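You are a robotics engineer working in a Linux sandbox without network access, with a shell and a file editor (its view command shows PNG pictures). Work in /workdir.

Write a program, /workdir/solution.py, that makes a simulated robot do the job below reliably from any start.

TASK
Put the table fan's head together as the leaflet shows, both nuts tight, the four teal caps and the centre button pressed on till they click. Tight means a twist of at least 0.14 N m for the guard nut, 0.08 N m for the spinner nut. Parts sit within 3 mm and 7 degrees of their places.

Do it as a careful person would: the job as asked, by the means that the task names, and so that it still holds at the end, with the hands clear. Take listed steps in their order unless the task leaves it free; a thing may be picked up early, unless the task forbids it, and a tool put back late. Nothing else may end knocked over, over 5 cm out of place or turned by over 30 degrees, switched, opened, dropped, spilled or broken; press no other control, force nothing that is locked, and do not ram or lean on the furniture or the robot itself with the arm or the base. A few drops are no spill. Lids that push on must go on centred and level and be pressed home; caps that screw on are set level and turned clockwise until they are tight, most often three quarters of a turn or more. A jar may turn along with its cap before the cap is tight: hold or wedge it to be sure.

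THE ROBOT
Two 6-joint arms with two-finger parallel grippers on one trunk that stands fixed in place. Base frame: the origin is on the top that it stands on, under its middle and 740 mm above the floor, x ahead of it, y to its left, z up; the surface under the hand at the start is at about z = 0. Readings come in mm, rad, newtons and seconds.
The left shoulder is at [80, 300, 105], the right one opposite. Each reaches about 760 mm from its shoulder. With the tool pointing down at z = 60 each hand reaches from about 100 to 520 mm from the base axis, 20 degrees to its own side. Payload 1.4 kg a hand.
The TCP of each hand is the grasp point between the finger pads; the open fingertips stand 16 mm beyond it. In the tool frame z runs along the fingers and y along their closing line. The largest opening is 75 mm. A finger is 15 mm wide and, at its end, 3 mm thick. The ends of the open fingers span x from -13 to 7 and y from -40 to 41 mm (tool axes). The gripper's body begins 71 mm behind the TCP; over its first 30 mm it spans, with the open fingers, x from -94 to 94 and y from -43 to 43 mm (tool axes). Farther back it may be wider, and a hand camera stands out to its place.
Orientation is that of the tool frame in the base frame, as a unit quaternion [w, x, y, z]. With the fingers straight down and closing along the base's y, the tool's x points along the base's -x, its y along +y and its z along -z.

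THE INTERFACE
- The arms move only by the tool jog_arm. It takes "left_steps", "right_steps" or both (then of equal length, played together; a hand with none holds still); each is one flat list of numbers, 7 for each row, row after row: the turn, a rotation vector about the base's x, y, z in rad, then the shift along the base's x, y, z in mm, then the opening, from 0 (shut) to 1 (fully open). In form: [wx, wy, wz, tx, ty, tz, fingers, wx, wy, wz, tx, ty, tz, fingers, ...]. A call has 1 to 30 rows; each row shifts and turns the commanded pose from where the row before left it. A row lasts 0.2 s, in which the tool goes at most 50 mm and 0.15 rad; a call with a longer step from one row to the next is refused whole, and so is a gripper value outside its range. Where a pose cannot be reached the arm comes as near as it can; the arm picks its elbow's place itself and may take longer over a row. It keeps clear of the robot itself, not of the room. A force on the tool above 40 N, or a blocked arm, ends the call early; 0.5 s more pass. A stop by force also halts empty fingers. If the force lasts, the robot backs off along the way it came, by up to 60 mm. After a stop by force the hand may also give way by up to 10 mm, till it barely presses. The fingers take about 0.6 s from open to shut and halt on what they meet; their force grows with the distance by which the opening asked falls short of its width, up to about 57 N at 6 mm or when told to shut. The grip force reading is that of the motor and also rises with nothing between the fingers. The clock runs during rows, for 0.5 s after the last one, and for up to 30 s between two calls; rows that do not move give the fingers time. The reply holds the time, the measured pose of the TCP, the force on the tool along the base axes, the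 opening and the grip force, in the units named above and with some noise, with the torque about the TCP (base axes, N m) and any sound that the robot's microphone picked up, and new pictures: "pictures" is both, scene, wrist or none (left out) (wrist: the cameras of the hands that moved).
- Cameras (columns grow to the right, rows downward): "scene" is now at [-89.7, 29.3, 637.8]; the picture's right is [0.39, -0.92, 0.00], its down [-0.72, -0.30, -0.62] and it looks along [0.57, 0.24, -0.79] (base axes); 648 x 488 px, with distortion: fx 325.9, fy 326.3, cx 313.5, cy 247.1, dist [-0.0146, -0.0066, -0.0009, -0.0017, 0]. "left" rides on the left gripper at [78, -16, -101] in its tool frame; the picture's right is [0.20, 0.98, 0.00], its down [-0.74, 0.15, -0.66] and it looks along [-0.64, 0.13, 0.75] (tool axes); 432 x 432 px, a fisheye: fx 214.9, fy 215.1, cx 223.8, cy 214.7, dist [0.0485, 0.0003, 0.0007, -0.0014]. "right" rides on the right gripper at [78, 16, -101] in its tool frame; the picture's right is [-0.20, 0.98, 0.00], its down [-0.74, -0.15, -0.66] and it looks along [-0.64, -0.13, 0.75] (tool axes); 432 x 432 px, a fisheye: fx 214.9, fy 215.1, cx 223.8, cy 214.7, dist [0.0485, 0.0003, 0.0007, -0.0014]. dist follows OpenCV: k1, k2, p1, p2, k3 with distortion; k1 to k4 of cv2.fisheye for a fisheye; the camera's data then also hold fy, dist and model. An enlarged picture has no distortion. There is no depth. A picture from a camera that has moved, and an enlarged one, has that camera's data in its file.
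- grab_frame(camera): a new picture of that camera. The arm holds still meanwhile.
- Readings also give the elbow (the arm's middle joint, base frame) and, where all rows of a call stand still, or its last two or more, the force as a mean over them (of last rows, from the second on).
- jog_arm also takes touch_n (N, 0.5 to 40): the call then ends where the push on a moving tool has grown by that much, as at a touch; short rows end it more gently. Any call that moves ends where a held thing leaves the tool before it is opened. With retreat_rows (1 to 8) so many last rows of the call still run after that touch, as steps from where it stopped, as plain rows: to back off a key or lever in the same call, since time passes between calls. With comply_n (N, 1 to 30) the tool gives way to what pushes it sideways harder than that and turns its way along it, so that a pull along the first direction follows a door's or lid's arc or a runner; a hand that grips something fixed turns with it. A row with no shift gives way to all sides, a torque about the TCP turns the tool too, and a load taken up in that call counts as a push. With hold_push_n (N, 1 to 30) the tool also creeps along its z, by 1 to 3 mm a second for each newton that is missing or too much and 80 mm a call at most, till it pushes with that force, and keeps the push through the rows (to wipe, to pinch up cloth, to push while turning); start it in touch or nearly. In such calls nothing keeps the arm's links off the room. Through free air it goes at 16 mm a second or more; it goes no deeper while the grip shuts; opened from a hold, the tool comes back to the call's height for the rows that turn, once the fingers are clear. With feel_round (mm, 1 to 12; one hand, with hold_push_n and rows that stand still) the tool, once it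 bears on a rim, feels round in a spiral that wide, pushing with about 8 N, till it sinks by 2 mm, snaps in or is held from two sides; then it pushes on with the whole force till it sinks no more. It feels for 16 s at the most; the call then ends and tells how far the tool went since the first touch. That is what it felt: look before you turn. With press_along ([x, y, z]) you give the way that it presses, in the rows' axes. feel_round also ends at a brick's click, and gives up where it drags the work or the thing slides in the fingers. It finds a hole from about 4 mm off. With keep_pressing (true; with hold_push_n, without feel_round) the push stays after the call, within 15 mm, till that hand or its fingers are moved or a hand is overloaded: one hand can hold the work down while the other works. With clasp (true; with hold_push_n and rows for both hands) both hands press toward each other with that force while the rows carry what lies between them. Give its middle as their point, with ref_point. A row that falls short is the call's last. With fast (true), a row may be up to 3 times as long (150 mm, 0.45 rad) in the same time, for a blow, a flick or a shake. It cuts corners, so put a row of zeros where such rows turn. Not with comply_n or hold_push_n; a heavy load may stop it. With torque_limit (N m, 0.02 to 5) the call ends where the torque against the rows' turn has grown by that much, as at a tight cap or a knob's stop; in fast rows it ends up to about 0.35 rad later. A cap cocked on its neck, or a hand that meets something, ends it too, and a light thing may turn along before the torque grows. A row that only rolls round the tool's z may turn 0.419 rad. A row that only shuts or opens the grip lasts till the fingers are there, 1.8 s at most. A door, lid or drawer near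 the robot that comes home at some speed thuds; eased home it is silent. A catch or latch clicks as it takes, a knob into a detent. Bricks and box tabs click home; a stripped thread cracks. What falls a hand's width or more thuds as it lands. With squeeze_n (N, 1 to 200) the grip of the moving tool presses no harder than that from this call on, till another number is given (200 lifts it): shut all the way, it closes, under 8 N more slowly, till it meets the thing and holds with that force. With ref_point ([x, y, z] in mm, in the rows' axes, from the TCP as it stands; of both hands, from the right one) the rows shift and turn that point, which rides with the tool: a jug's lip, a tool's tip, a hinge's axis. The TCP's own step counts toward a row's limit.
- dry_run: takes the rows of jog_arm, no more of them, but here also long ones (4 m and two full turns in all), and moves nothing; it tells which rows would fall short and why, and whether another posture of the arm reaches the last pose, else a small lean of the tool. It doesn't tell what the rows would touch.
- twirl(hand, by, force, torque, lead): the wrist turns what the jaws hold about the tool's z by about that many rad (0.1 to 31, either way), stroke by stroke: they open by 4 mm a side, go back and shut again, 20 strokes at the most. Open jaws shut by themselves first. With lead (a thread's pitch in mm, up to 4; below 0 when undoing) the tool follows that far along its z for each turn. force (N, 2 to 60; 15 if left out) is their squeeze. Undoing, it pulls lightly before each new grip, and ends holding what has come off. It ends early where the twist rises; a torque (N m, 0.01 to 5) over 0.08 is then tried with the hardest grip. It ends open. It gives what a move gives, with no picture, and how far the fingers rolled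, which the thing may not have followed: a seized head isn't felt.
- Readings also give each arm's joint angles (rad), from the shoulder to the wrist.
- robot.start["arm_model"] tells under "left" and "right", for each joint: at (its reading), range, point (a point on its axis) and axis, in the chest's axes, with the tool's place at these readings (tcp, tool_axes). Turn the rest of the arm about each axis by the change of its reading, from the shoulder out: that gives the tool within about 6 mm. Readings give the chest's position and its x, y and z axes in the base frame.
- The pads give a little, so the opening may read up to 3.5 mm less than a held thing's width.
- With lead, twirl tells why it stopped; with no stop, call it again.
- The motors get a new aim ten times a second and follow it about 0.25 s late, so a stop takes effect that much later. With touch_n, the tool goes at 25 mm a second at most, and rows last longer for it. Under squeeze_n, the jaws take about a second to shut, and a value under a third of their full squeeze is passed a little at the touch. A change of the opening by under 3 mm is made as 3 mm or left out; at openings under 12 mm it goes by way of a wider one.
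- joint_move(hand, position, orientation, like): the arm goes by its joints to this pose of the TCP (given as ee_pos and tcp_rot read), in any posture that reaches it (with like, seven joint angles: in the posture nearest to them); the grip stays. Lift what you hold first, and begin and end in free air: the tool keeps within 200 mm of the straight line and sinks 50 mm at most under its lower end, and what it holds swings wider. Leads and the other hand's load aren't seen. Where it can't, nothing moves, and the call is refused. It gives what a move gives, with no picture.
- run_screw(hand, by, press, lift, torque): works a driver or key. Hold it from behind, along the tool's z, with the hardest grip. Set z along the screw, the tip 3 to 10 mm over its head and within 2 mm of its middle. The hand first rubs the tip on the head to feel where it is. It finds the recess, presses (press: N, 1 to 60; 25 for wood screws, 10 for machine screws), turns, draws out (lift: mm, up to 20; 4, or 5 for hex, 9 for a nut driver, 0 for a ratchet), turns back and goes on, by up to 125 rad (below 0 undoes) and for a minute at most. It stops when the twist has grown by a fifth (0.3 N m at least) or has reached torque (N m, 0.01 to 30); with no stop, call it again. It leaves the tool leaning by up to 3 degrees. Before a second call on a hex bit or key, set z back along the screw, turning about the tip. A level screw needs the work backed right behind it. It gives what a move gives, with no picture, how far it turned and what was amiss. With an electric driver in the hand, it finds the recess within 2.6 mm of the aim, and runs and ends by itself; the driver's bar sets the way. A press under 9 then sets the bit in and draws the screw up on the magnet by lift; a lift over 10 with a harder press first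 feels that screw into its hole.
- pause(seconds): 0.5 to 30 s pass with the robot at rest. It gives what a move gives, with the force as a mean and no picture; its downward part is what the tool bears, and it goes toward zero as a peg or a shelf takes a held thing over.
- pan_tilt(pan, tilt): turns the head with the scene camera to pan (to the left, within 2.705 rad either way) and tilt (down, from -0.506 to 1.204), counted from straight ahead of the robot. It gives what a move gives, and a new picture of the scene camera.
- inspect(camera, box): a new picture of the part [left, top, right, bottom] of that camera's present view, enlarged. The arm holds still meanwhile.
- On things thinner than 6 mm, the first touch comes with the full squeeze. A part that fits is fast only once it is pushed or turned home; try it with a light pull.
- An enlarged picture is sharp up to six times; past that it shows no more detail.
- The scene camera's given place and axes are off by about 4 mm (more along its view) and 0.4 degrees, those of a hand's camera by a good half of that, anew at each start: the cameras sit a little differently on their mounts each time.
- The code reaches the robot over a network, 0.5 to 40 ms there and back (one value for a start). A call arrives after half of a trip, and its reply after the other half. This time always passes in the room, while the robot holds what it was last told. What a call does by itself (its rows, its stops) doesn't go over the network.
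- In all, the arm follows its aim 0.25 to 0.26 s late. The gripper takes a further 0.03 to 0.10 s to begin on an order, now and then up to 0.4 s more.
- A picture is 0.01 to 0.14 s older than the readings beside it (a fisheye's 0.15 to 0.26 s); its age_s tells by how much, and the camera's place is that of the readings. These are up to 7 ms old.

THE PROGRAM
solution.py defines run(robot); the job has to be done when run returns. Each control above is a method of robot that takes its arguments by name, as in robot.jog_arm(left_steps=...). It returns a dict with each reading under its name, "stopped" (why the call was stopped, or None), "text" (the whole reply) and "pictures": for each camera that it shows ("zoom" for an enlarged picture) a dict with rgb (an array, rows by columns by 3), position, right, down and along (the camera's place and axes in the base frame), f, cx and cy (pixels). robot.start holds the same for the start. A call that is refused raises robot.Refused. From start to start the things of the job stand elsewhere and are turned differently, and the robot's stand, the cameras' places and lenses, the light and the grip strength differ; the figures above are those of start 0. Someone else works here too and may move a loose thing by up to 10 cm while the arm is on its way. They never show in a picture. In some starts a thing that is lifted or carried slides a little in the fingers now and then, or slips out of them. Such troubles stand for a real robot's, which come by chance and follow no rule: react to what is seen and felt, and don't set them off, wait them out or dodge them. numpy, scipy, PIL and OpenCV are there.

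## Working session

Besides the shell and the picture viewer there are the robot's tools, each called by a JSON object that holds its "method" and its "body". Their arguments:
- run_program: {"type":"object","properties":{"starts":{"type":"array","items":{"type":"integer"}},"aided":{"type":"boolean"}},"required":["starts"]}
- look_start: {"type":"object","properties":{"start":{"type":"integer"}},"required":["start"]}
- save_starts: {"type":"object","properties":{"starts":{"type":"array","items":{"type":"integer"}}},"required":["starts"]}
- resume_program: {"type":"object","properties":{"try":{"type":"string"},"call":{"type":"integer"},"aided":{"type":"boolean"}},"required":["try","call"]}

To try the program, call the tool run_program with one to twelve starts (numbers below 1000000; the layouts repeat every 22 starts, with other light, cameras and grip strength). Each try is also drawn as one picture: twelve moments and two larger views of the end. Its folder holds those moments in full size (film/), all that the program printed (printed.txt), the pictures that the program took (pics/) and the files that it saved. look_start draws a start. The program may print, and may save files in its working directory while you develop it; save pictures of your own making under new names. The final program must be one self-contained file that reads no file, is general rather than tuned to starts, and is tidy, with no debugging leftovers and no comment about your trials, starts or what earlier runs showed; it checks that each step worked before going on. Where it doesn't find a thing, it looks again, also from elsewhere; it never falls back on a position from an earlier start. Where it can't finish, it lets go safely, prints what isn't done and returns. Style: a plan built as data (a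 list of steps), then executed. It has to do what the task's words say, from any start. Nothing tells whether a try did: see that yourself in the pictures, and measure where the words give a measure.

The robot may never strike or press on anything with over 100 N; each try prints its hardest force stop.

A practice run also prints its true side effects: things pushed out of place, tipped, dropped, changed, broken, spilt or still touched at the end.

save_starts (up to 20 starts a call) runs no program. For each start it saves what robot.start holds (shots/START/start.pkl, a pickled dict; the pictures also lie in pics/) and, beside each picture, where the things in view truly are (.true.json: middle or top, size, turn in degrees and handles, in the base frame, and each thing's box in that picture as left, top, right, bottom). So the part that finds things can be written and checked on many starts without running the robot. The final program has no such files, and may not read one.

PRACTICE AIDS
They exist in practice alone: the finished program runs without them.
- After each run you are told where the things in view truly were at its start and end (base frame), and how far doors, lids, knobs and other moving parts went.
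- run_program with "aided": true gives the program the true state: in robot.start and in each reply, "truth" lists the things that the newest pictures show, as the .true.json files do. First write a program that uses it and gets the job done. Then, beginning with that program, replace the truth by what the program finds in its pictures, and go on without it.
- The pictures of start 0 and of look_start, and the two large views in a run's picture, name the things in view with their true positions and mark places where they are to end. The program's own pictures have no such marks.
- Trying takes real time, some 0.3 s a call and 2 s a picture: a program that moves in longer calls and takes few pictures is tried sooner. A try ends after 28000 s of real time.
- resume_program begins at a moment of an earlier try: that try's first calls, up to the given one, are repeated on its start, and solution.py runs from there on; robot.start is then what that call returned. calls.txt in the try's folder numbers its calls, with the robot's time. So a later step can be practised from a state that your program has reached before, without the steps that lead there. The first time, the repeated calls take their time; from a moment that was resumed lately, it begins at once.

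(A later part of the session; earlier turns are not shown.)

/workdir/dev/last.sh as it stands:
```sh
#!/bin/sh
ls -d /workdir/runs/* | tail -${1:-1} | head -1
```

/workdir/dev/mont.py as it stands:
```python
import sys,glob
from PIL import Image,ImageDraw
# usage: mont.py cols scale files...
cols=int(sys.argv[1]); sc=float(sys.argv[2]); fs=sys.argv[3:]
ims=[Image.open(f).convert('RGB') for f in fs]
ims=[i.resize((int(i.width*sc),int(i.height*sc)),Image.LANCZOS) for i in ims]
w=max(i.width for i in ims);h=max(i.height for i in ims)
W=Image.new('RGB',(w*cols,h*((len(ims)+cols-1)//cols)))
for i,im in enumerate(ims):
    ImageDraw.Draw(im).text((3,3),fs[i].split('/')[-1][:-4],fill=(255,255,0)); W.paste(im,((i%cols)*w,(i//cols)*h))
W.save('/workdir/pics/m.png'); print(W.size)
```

```bash
cd /workdir/dev; d=$(sh last.sh); python mont.py 3 0.6 $d/dbg/002.jpg $d/dbg/008.jpg $d/dbg/014.jpg $d/dbg/001.jpg $d/dbg/007.jpg $d/dbg/013.jpg; ls $d/film
```

```text
(1164, 776)
00_984s.png
01_984s.png
02_984s.png
03_984s.png
04_984s.png
05_984s.png
06_1032s.png
07_1032s.png
08_1032s.png
09_1032s.png
10_1032s.png
11_1032s.png
```

View /workdir/pics/m.png

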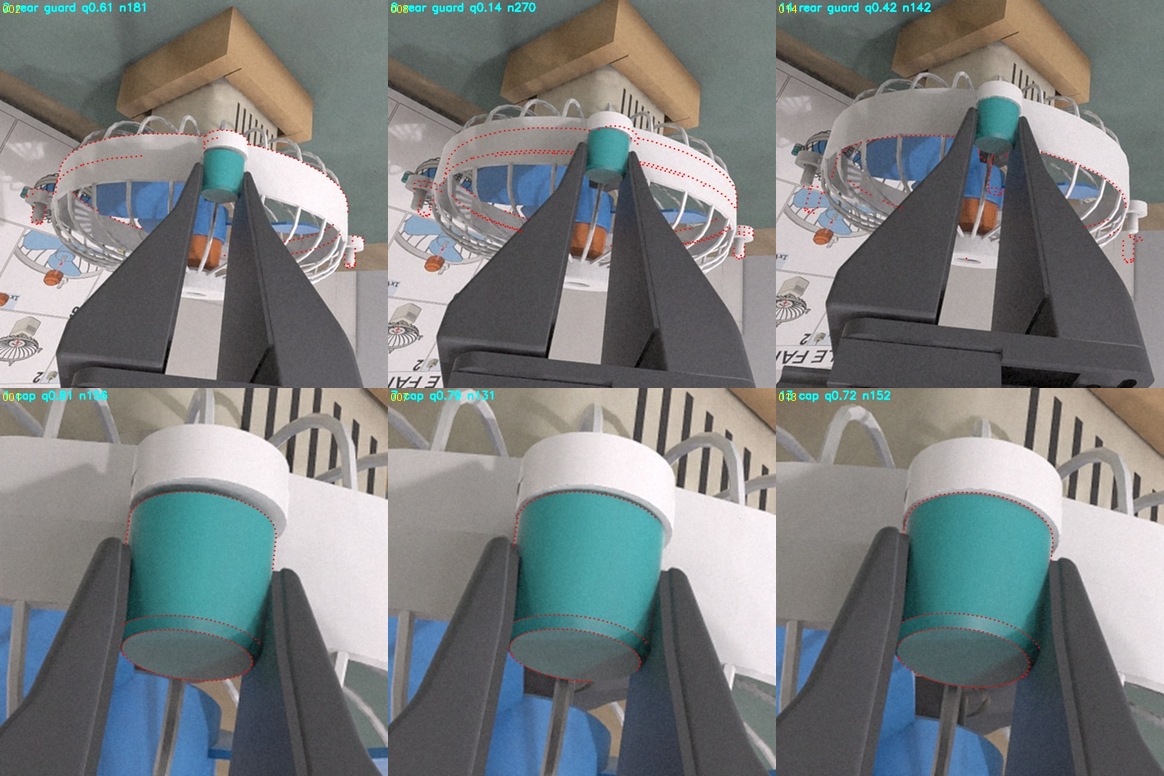

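View /workdir/runs/030_start0/film.png

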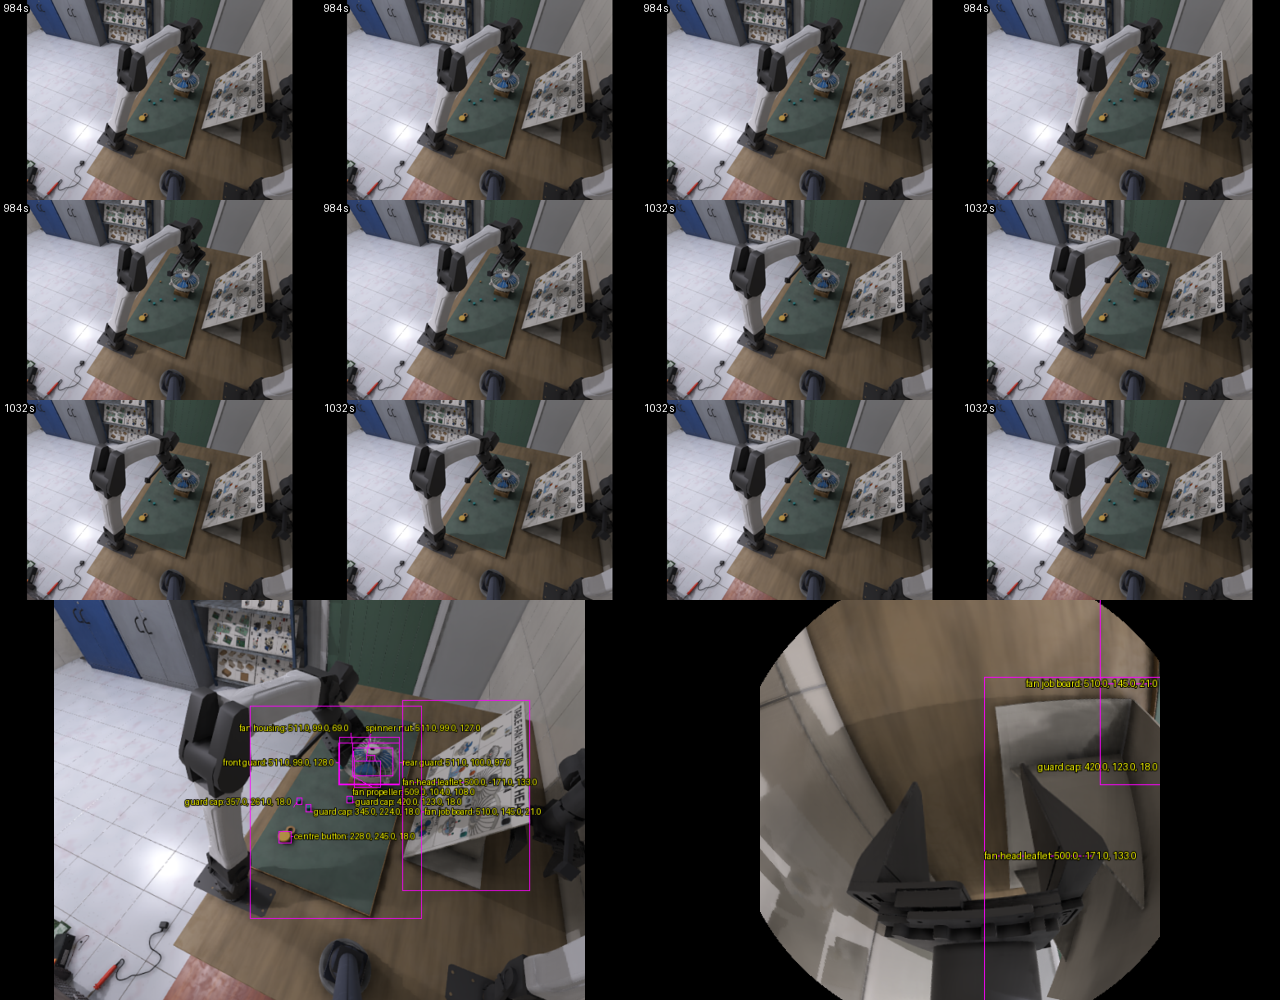

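```bash
cd /workdir; ls; ls dev; wc -l dev/*.py; cat dev/mk.sh dev/last.sh; nproc
```

```text
dev
pics
runs
shots
solution.py
start0
a_geom.py
b_mesh.py
base.py
c_view.py
cal1.py
cal2.py
cal3.py
d_parts.py
e1.py
e2.py
e3.py
e4.py
e_arm.py
f1.py
f2.py
f3.py
f4.py
f5.py
f6.py
f7.py
f8.py
f9.py
f_hand.py
g_room.py
h_bench.py
i_grip.py
kin.py
last.sh
mk.sh
mont.py
reach.py
reach2.py
t1.py
tools.py
x1.py
x2.py
x3.py
x_debug.py
    97 dev/a_geom.py
    87 dev/b_mesh.py
    98 dev/base.py
   220 dev/c_view.py
    43 dev/cal1.py
    29 dev/cal2.py
     4 dev/cal3.py
    84 dev/d_parts.py
    27 dev/e1.py
    19 dev/e2.py
    30 dev/e3.py
    15 dev/e4.py
   120 dev/e_arm.py
    18 dev/f1.py
    41 dev/f2.py
    45 dev/f3.py
    30 dev/f4.py
    13 dev/f5.py
    20 dev/f6.py
    22 dev/f7.py
    42 dev/f8.py
    16 dev/f9.py
   156 dev/f_hand.py
    95 dev/g_room.py
   132 dev/h_bench.py
   162 dev/i_grip.py
    40 dev/kin.py
    11 dev/mont.py
    18 dev/reach.py
    12 dev/reach2.py
    17 dev/t1.py
    55 dev/tools.py
    21 dev/x1.py
    18 dev/x2.py
    21 dev/x3.py
    56 dev/x_debug.py
  1934 total
#!/bin/sh
cd /workdir/dev; cat [a-n]_*.py x_debug.py "$@" > ../solution.py; python -c "import ast;ast.parse(open('/workdir/solution.py').read())"
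#!/bin/sh
ls -d /workdir/runs/* | tail -${1:-1} | head -1
2
```

```bash
cd /workdir/dev; cat a_geom.py b_mesh.py c_view.py
```

```text
"""Puts the head of a table fan together with the left arm and its hand camera.

Lengths are in mm and angles in rad; a pose is a 4 x 4 matrix.
"""
import math

import cv2
import numpy as np
from scipy.spatial.transform import Rotation

DEG = math.pi / 180
UP = np.array([0.0, 0.0, 1.0])


# ---------------------------------------------------------------- geometry

def skew(v):
    return np.array([[0, -v[2], v[1]], [v[2], 0, -v[0]], [-v[1], v[0], 0]], float)


def turn(v):
    """Rotation matrix of a rotation vector."""
    angle = math.sqrt(v[0] ** 2 + v[1] ** 2 + v[2] ** 2)
    if angle < 1e-12:
        return np.eye(3)
    k = skew(v) / angle
    return np.eye(3) + math.sin(angle) * k + (1 - math.cos(angle)) * k @ k


def turn_of(rot):
    """Rotation vector of a rotation matrix."""
    v = np.array([rot[2, 1] - rot[1, 2], rot[0, 2] - rot[2, 0], rot[1, 0] - rot[0, 1]]) / 2
    sin, cos = np.linalg.norm(v), (rot[0, 0] + rot[1, 1] + rot[2, 2] - 1) / 2
    if cos < -0.9:
        return Rotation.from_matrix(rot[:3, :3]).as_rotvec()
    return v if sin < 1e-9 else v * math.atan2(sin, cos) / sin


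def pose(place=(0, 0, 0), rot=None):
    out = np.eye(4)
    out[:3, 3] = place
    if rot is not None:
        out[:3, :3] = rot
    return out


def upright(place, yaw=0.0):
    return pose(place, turn([0, 0, yaw]))


def inverse(t):
    return pose(-t[:3, :3].T @ t[:3, 3], t[:3, :3].T)


def carry(t, points):
    return np.asarray(points, float) @ t[:3, :3].T + t[:3, 3]


def nudged(t, step):
    """The pose shifted by step[:3] and turned about its own origin by step[3:], in outer axes."""
    return pose(t[:3, 3] + step[:3], turn(step[3:]) @ t[:3, :3])


def shifted(t, by):
    return pose(t[:3, 3] + by, t[:3, :3])


def gap(a, b):
    """The step that nudges pose b to pose a."""
    return np.r_[a[:3, 3] - b[:3, 3], turn_of(a[:3, :3] @ b[:3, :3].T)]


def yaw_of(t):
    return math.atan2(t[1, 0] - t[0, 1], t[0, 0] + t[1, 1])


def tilt_of(t):
    return math.acos(min(1.0, t[2, 2]))


def wrap(angle, period=2 * math.pi):
    return (angle + period / 2) % period - period / 2


def heading(angle):
    return np.array([math.cos(angle), math.sin(angle), 0.0])


def leaning(azimuth, lean):
    """Tool axes with a level closing line and the fingers leaning from straight down toward the azimuth."""
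    return turn([0, 0, azimuth]) @ turn([0, -lean, 0]) @ np.diag([-1.0, 1.0, -1.0])



def rotation_of(axes):
    """The rotation nearest to the one whose x, y and z axes are listed."""
    return Rotation.from_matrix(np.array(axes, float).T).as_matrix()

# ---------------------------------------------------------------- shapes

class Mesh:
    """Skins of quads, each stretched over a stack of rings that run anticlockwise.

    tone is the way in which the thing's colour mostly differs from what lies behind it.
    """

    def __init__(self, *stacks, tone=(0, 0, 0)):
        self.tone = np.array(tone, float)
        points, quads, edges, count, faces = [], [], [], 0, 0
        for rings in stacks:
            rings = np.asarray(rings, float)
            m, n = rings.shape[:2]
            at = count + np.arange(m * n).reshape(m, n)
            face = faces + np.arange((m - 1) * n).reshape(m - 1, n)
            after, before = np.roll(at, -1, 1), np.roll(face, 1, 1)
            quads.append(np.stack([at[:-1], after[:-1], after[1:], at[1:]], -1).reshape(-1, 4))
            edges.append(np.stack([at[:-1], at[1:], before, face], -1).reshape(-1, 4))
            edges.append(np.stack([at[1:-1], after[1:-1], face[:-1], face[1:]], -1).reshape(-1, 4))
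            if np.allclose(rings[0], rings[-1]):
                edges.append(np.stack([at[0], after[0], face[-1], face[0]], -1))
            points.append(rings.reshape(-1, 3))
            count, faces = count + m * n, faces + face.size
        self.points, self.quads, self.edges = np.vstack(points), np.vstack(quads), np.vstack(edges)
        corner = self.points[self.quads]
        normal = np.cross(corner[:, 2] - corner[:, 0], corner[:, 3] - corner[:, 1])
        self.normals = normal / np.maximum(np.linalg.norm(normal, axis=1, keepdims=True), 1e-9)
        self.sharp = (self.normals[self.edges[:, 2]] * self.normals[self.edges[:, 3]]).sum(1) < 0.85

    def facing(self, eye):
        return ((eye - self.points[self.quads[:, 0]]) * self.normals).sum(1) > 1e-6

    def contour(self, eye, spacing):
        """Samples on the outlines and creases that face the eye: both ends, the share between, an outline's way out."""
        front = self.facing(eye)
        a, b = front[self.edges[:, 2]], front[self.edges[:, 3]]
        drawn = (a != b) | (a & self.sharp)
        ends = self.edges[drawn, :2]
        out = (self.normals[self.edges[drawn, 2:]].sum(1) * (a != b)[drawn, None])
        ray = self.points[ends] - eye
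        ray /= np.linalg.norm(ray, axis=2, keepdims=True)
        run = np.r_[0, np.cumsum(np.linalg.norm(ray[:, 1] - ray[:, 0], axis=1))]
        marks = np.arange(spacing / 2, run[-1], spacing)
        k = np.searchsorted(run, marks) - 1
        return ends[k], (marks - run[k]) / (run[k + 1] - run[k]), out[k]

    def hides(self, eye, points, slack=0.4):
        """Which of the points lie behind this mesh."""
        front = self.facing(eye)
        corner, normal = self.points[self.quads[front]] - eye, self.normals[front]
        ray = (points - eye).astype(np.float32)
        inside = np.ones((len(ray), len(corner)), bool)
        for k in range(4):
            inside &= ray @ np.cross(corner[:, k], corner[:, k - 1]).T.astype(np.float32) >= 0
        i, j = np.nonzero(inside)
        share = (corner[j, 0] * normal[j]).sum(1) / np.minimum((ray[i] * normal[j]).sum(1), -1e-9)
        hidden = np.zeros(len(ray), bool)
        hidden[i[(1 - share) * np.linalg.norm(ray[i], axis=1) > slack]] = True
        return hidden


def lathe(profile, sides=24, at=(0, 0), phase=0.0):
    """Rings of a round body; the profile (radius, height) runs from the foot outward and up."""
    angle = phase + np.arange(sides) * 2 * math.pi / sides
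    return [np.c_[at[0] + r * np.cos(angle), at[1] + r * np.sin(angle), np.full(sides, z)] for r, z in profile]


def square(profile, corner=0.0, steps=1):
    """Rings of a square body with the profile (half width, height) and rounded corners."""
    rings, widest = [], max(half for half, _ in profile)
    for half, z in profile:
        radius = max(0.0, corner - (widest - half))
        angle = np.array([(k + (j / (steps - 1) if steps > 1 else 0.5)) * math.pi / 2
                          for k in range(4) for j in range(steps)])
        sign = np.repeat([[1, 1], [-1, 1], [-1, -1], [1, -1]], steps, 0)
        rings.append(np.c_[sign * (half - radius) + radius * np.c_[np.cos(angle), np.sin(angle)], np.full(len(angle), z)])
    return rings


def lobed(profile, lobes=10, sides=60):
    """Rings of a knurled body with the profile (radius, depth of the grooves, height)."""
    angle = np.arange(sides) * 2 * math.pi / sides
    groove = (1 - np.cos(lobes * angle)) / 2
    return [np.c_[(r - depth * groove) * np.cos(angle), (r - depth * groove) * np.sin(angle), np.full(sides, z)]
            for r, depth, z in profile]

# ---------------------------------------------------------------- pictures

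class View:
    """A picture with its lens and the camera's pose."""

    def __init__(self, picture, camera):
        self.rgb, self.camera = np.asarray(picture["rgb"]), camera
        self.focal = np.array([picture["f"], picture.get("fy", picture["f"])], float)
        self.middle = np.array([picture["cx"], picture["cy"]], float)
        self.fisheye = list(picture["dist"]) if picture.get("model") == "fisheye" else None
        self.size = np.array(self.rgb.shape[1::-1])
        self._slopes, self.edge_maps = None, {}

    @property
    def eye(self):
        return self.camera[:3, 3]

    def pixels(self, points):
        local = (np.asarray(points, float) - self.eye) @ self.camera[:3, :3]
        flat, depth = local[..., :2], local[..., 2:]
        if self.fisheye is None:
            return self.middle + self.focal * flat / np.maximum(depth, 1e-3)
        off = np.maximum(np.linalg.norm(flat, axis=-1, keepdims=True), 1e-9)
        return self.middle + self.focal * flat / off * self._bent(np.minimum(np.arctan2(off, depth), 1.6))

    def _bent(self, angle):
        return angle * (1 + sum(k * angle ** (2 * i + 2) for i, k in enumerate(self.fisheye)))

    def rays(self, pixels):
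        flat = (np.asarray(pixels, float) - self.middle) / self.focal
        off = np.maximum(np.linalg.norm(flat, axis=-1, keepdims=True), 1e-9)
        table = np.linspace(0, 1.6, 400)
        angle = np.arctan(off) if self.fisheye is None else np.interp(off, self._bent(table), table)
        return np.concatenate([flat / off * np.sin(angle), np.cos(angle)], -1) @ self.camera[:3, :3].T

    def on_level(self, pixels, z):
        ray = self.rays(pixels)
        return self.eye + ray * (z - self.eye[2]) / np.minimum(ray[..., 2:], -1e-3)

    def shows(self, pixels, border=3):
        inside = ((pixels >= border) & (pixels <= self.size - 1 - border)).all(-1)
        if self.fisheye is not None:
            inside &= np.linalg.norm(pixels - self.middle, axis=-1) < 1.08 * self.focal[0]
        return inside

    def scale(self, point):
        """Pixels per mm at the point."""
        ray = point - self.eye
        a = np.cross(ray, self.camera[:3, 1])
        b = np.cross(ray, a)
        u = self.pixels([point, point + a / np.linalg.norm(a), point + b / np.linalg.norm(b)])
        return math.sqrt(abs(np.linalg.det(u[1:] - u[0])))

    @property
    def slopes(self):
        """Slopes of the colours along the columns and the rows, and a gain that lifts those in dark places."""
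        if self._slopes is None:
            level = cv2.GaussianBlur(self.rgb.astype(np.float32), (0, 0), 0.9)
            light = cv2.GaussianBlur(level.mean(2), (0, 0), 2.0) + 6
            gain = 25 / (light * np.percentile(light, 60))
            self._slopes = [cv2.Sobel(level, cv2.CV_32F, *order, ksize=3) / 8 for order in ((1, 0), (0, 1))] + [gain]
        return self._slopes


def sample(image, pixels):
    pixels = np.asarray(pixels, np.float32)
    return cv2.remap(image, pixels[..., 0], pixels[..., 1], cv2.INTER_LINEAR)


class Contour:
    """The visible edges of a posed mesh in a view, as samples with their normals in the picture."""

    def __init__(self, view, mesh, at, screens=(), pitch=5.0):
        eye = carry(inverse(at), view.eye)
        middle = mesh.points.mean(0)
        spacing = pitch / view.scale(carry(at, middle)) / np.linalg.norm(middle - eye)
        ends, share, out = mesh.contour(eye, spacing)
        a, b = mesh.points[ends[:, 0]], mesh.points[ends[:, 1]]
        local = a + (b - a) * share[:, None]
        world = carry(at, local)
        pixels = view.pixels(world)
        keep = view.shows(pixels)
        keep[keep] = ~mesh.hides(eye, local[keep])
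        for other, there in screens:
            back = inverse(there)
            keep[keep] = ~other.hides(carry(back, view.eye), carry(back, world[keep]), -1.0)
        along = view.pixels(carry(at, local + (b - a) * 0.01)) - pixels
        along /= np.maximum(np.linalg.norm(along, axis=1, keepdims=True), 1e-12)
        normals = along @ [[0, 1], [-1, 0]]
        outward = np.sign(((view.pixels(carry(at, local + out * 0.01)) - pixels) * normals).sum(1))
        self.ends, self.share, self.local, self.pixels = ends[keep], share[keep], local[keep], pixels[keep]
        self.normals = (normals * np.where(outward < 0, -1, 1)[:, None])[keep]
        self.outline, self.tone = (out.any(1) & mesh.tone.any())[keep], mesh.tone

    def __len__(self):
        return len(self.pixels)


def edge_strength(across, along):
    """How clear an edge is, 0 to 1, from the squared slopes across and along it."""
    power = np.maximum(across - 2.5 * along, 0)
    return power / (power + 0.06)


def nearest_edges(view, contour, reach):
    """For each sample the offset along its normal to the likeliest edge, and how clear that is."""
    offsets = np.arange(-reach - 0.5, reach + 0.6, 0.5)
    n = contour.normals[:, None]
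    spots = contour.pixels[:, None] + n * offsets[:, None]
    gx, gy, gain = (sample(slope, spots) for slope in view.slopes)
    change = gx * n[..., :1] + gy * n[..., 1:]
    across = (change ** 2).sum(-1)
    along = ((gy * n[..., :1] - gx * n[..., 1:]) ** 2).sum(-1)
    peak = (across[:, 1:-1] >= across[:, :-2]) & (across[:, 1:-1] > across[:, 2:])
    fitting = np.where(contour.outline[:, None] & (change @ contour.tone > 0), 0.3, 1.0)
    clear = (edge_strength(across * gain, along * gain) * fitting)[:, 1:-1] * peak
    best = np.argmax(clear * np.exp(-(offsets[1:-1] / reach) ** 2), 1)
    row = np.arange(len(best))
    before, top, after = (np.sqrt(across[row, best + k]) for k in range(3))
    fine = np.clip(0.5 * (before - after) / np.minimum(before - 2 * top + after, -1e-9), -0.5, 0.5)
    return offsets[best + 1] + 0.5 * fine, clear[row, best]


def best_shift(view, contour, reach):
    """The shift of the contour in the picture, within reach, that lays it on the most edges, and its score."""
    step = max(1, int(round(reach / 14)))
    span, margin = int(reach // step), 14 * step + 8
    key = (step, tuple(contour.tone))
    if key not in view.edge_maps:
        gx, gy, gain = view.slopes
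        xx, xy, yy = ((a * b).sum(-1) * gain for a, b in ((gx, gx), (gx, gy), (gy, gy)))
        tx, ty = gx @ contour.tone, gy @ contour.tone
        maps = {}
        for kind in range(12):
            c, s = math.cos(kind * math.pi / 12), math.sin(kind * math.pi / 12)
            across = c * c * xx + 2 * c * s * xy + s * s * yy
            clear = edge_strength(across, xx + yy - across)
            rising = c * tx + s * ty > 0
            for name, share in (((kind, False), 1.0), ((kind, True), 1 - 0.7 * rising), ((kind + 12, True), 0.3 + 0.7 * rising)):
                wide = cv2.dilate((clear * share).astype(np.float32), np.ones((step | 1, step | 1), np.uint8))
                maps[name] = np.pad(cv2.GaussianBlur(wide, (0, 0), 0.6 * step), margin)
            maps[kind + 12, False] = maps[kind, False]
        view.edge_maps[key] = maps
    kinds = np.rint(np.arctan2(contour.normals[:, 1], contour.normals[:, 0]) * 12 / math.pi).astype(int) % 24
    corners = np.rint(contour.pixels).astype(int) + margin - span * step
    wide = 2 * span * step + 1
    score = np.zeros((2 * span + 1,) * 2, np.float32)
    for kind, outline, (x, y) in zip(kinds, contour.outline, corners):
        score += view.edge_maps[key][kind, bool(outline)][y:y + wide:step, x:x + wide:step]
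    y, x = np.unravel_index(np.argmax(score), score.shape)
    return np.array([x - span, y - span]) * step, score[y, x] / (len(contour) + 10)


class Fit:
    """A pose found in pictures: its information matrix and the share of the contour that lies on edges."""

    def __init__(self, at, information, quality, count):
        self.at, self.information, self.quality, self.count = at, information, quality, count


def refine(views, mesh, at, prior, sigma, screens=(), reaches=(6, 4, 2.5, 2)):
    """Lays the mesh on the edges of the views; sigma says how far the pose may lie from the prior one."""
    stiff = np.diag(1 / np.asarray(sigma, float) ** 2)
    information, quality, count = np.zeros((6, 6)), 0.0, 0
    for reach in reaches:
        found = []
        for view in views:
            contour = Contour(view, mesh, at, screens)
            if len(contour) > 3:
                offset, clear = nearest_edges(view, contour, reach)
                found.append((view, contour, (contour.pixels * contour.normals).sum(1) + offset, clear))
        if not found:
            break
        clear = np.concatenate([f[3] for f in found])

        def misses(t):
            return np.concatenate([(v.pixels(carry(t, c.local)) * c.normals).sum(1) - aim for v, c, aim, _ in found])

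        miss = misses(at)
        tiny = np.diag([1e-2] * 3 + [1e-4] * 3)
        slope = np.stack([(misses(nudged(at, d)) - miss) / d.max() for d in tiny], 1)
        for width in (1.0, 0.7, 0.5, 0.4):
            weight = clear / (1 + (miss / (width * reach)) ** 2) ** 2
            information = slope.T @ (slope * weight[:, None]) / 4
            step = np.linalg.solve(information + stiff, stiff @ gap(prior, at) - slope.T @ (weight * miss) / 4)
            at = nudged(at, step)
            miss = misses(at)
        quality, count = float(np.mean((clear > 0.25) & (np.abs(miss) < 1.2))), len(miss)
    return Fit(at, information, quality, count)


def slide(view, mesh, at, reach, screens, level):
    """The pose moved across the view, by up to reach pixels, onto the most edges, and its score."""
    contour = Contour(view, mesh, at, screens, 7.0)
    if len(contour) < 8:
        return at, 0.0
    shift, score = best_shift(view, contour, reach)
    point = carry(at, contour.local.mean(0))
    pixel = view.pixels(point) + shift
    if level:
        return shifted(at, view.on_level(pixel, point[2]) - point), score
    ray = (point - view.eye) / np.linalg.norm(point - view.eye)
    swing = turn(np.cross(ray, view.rays(pixel)))
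    return pose(view.eye - swing @ view.eye, swing) @ at, score


def locate(view, mesh, guesses, reach, sigma, screens=(), level=False, keep=3):
    """Finds the mesh within reach (mm) of one of the guessed poses; with level, it slides at the guess's height."""
    span = int(np.clip(reach * view.scale(carry(guesses[0], mesh.points.mean(0))), 3, 110))
    starts = []
    for guess in guesses:
        at, score = slide(view, mesh, guess, span, screens, level)
        if span > 24:
            at, score = slide(view, mesh, at, 22, screens, level)
        starts.append((score, at, guess))
    starts.sort(key=lambda start: -start[0])
    fits = [refine([view], mesh, at, guess, sigma, screens, (8, 6, 4, 3, 2)) for _, at, guess in starts[:keep]]
    return max(fits, key=lambda fit: fit.quality)
```

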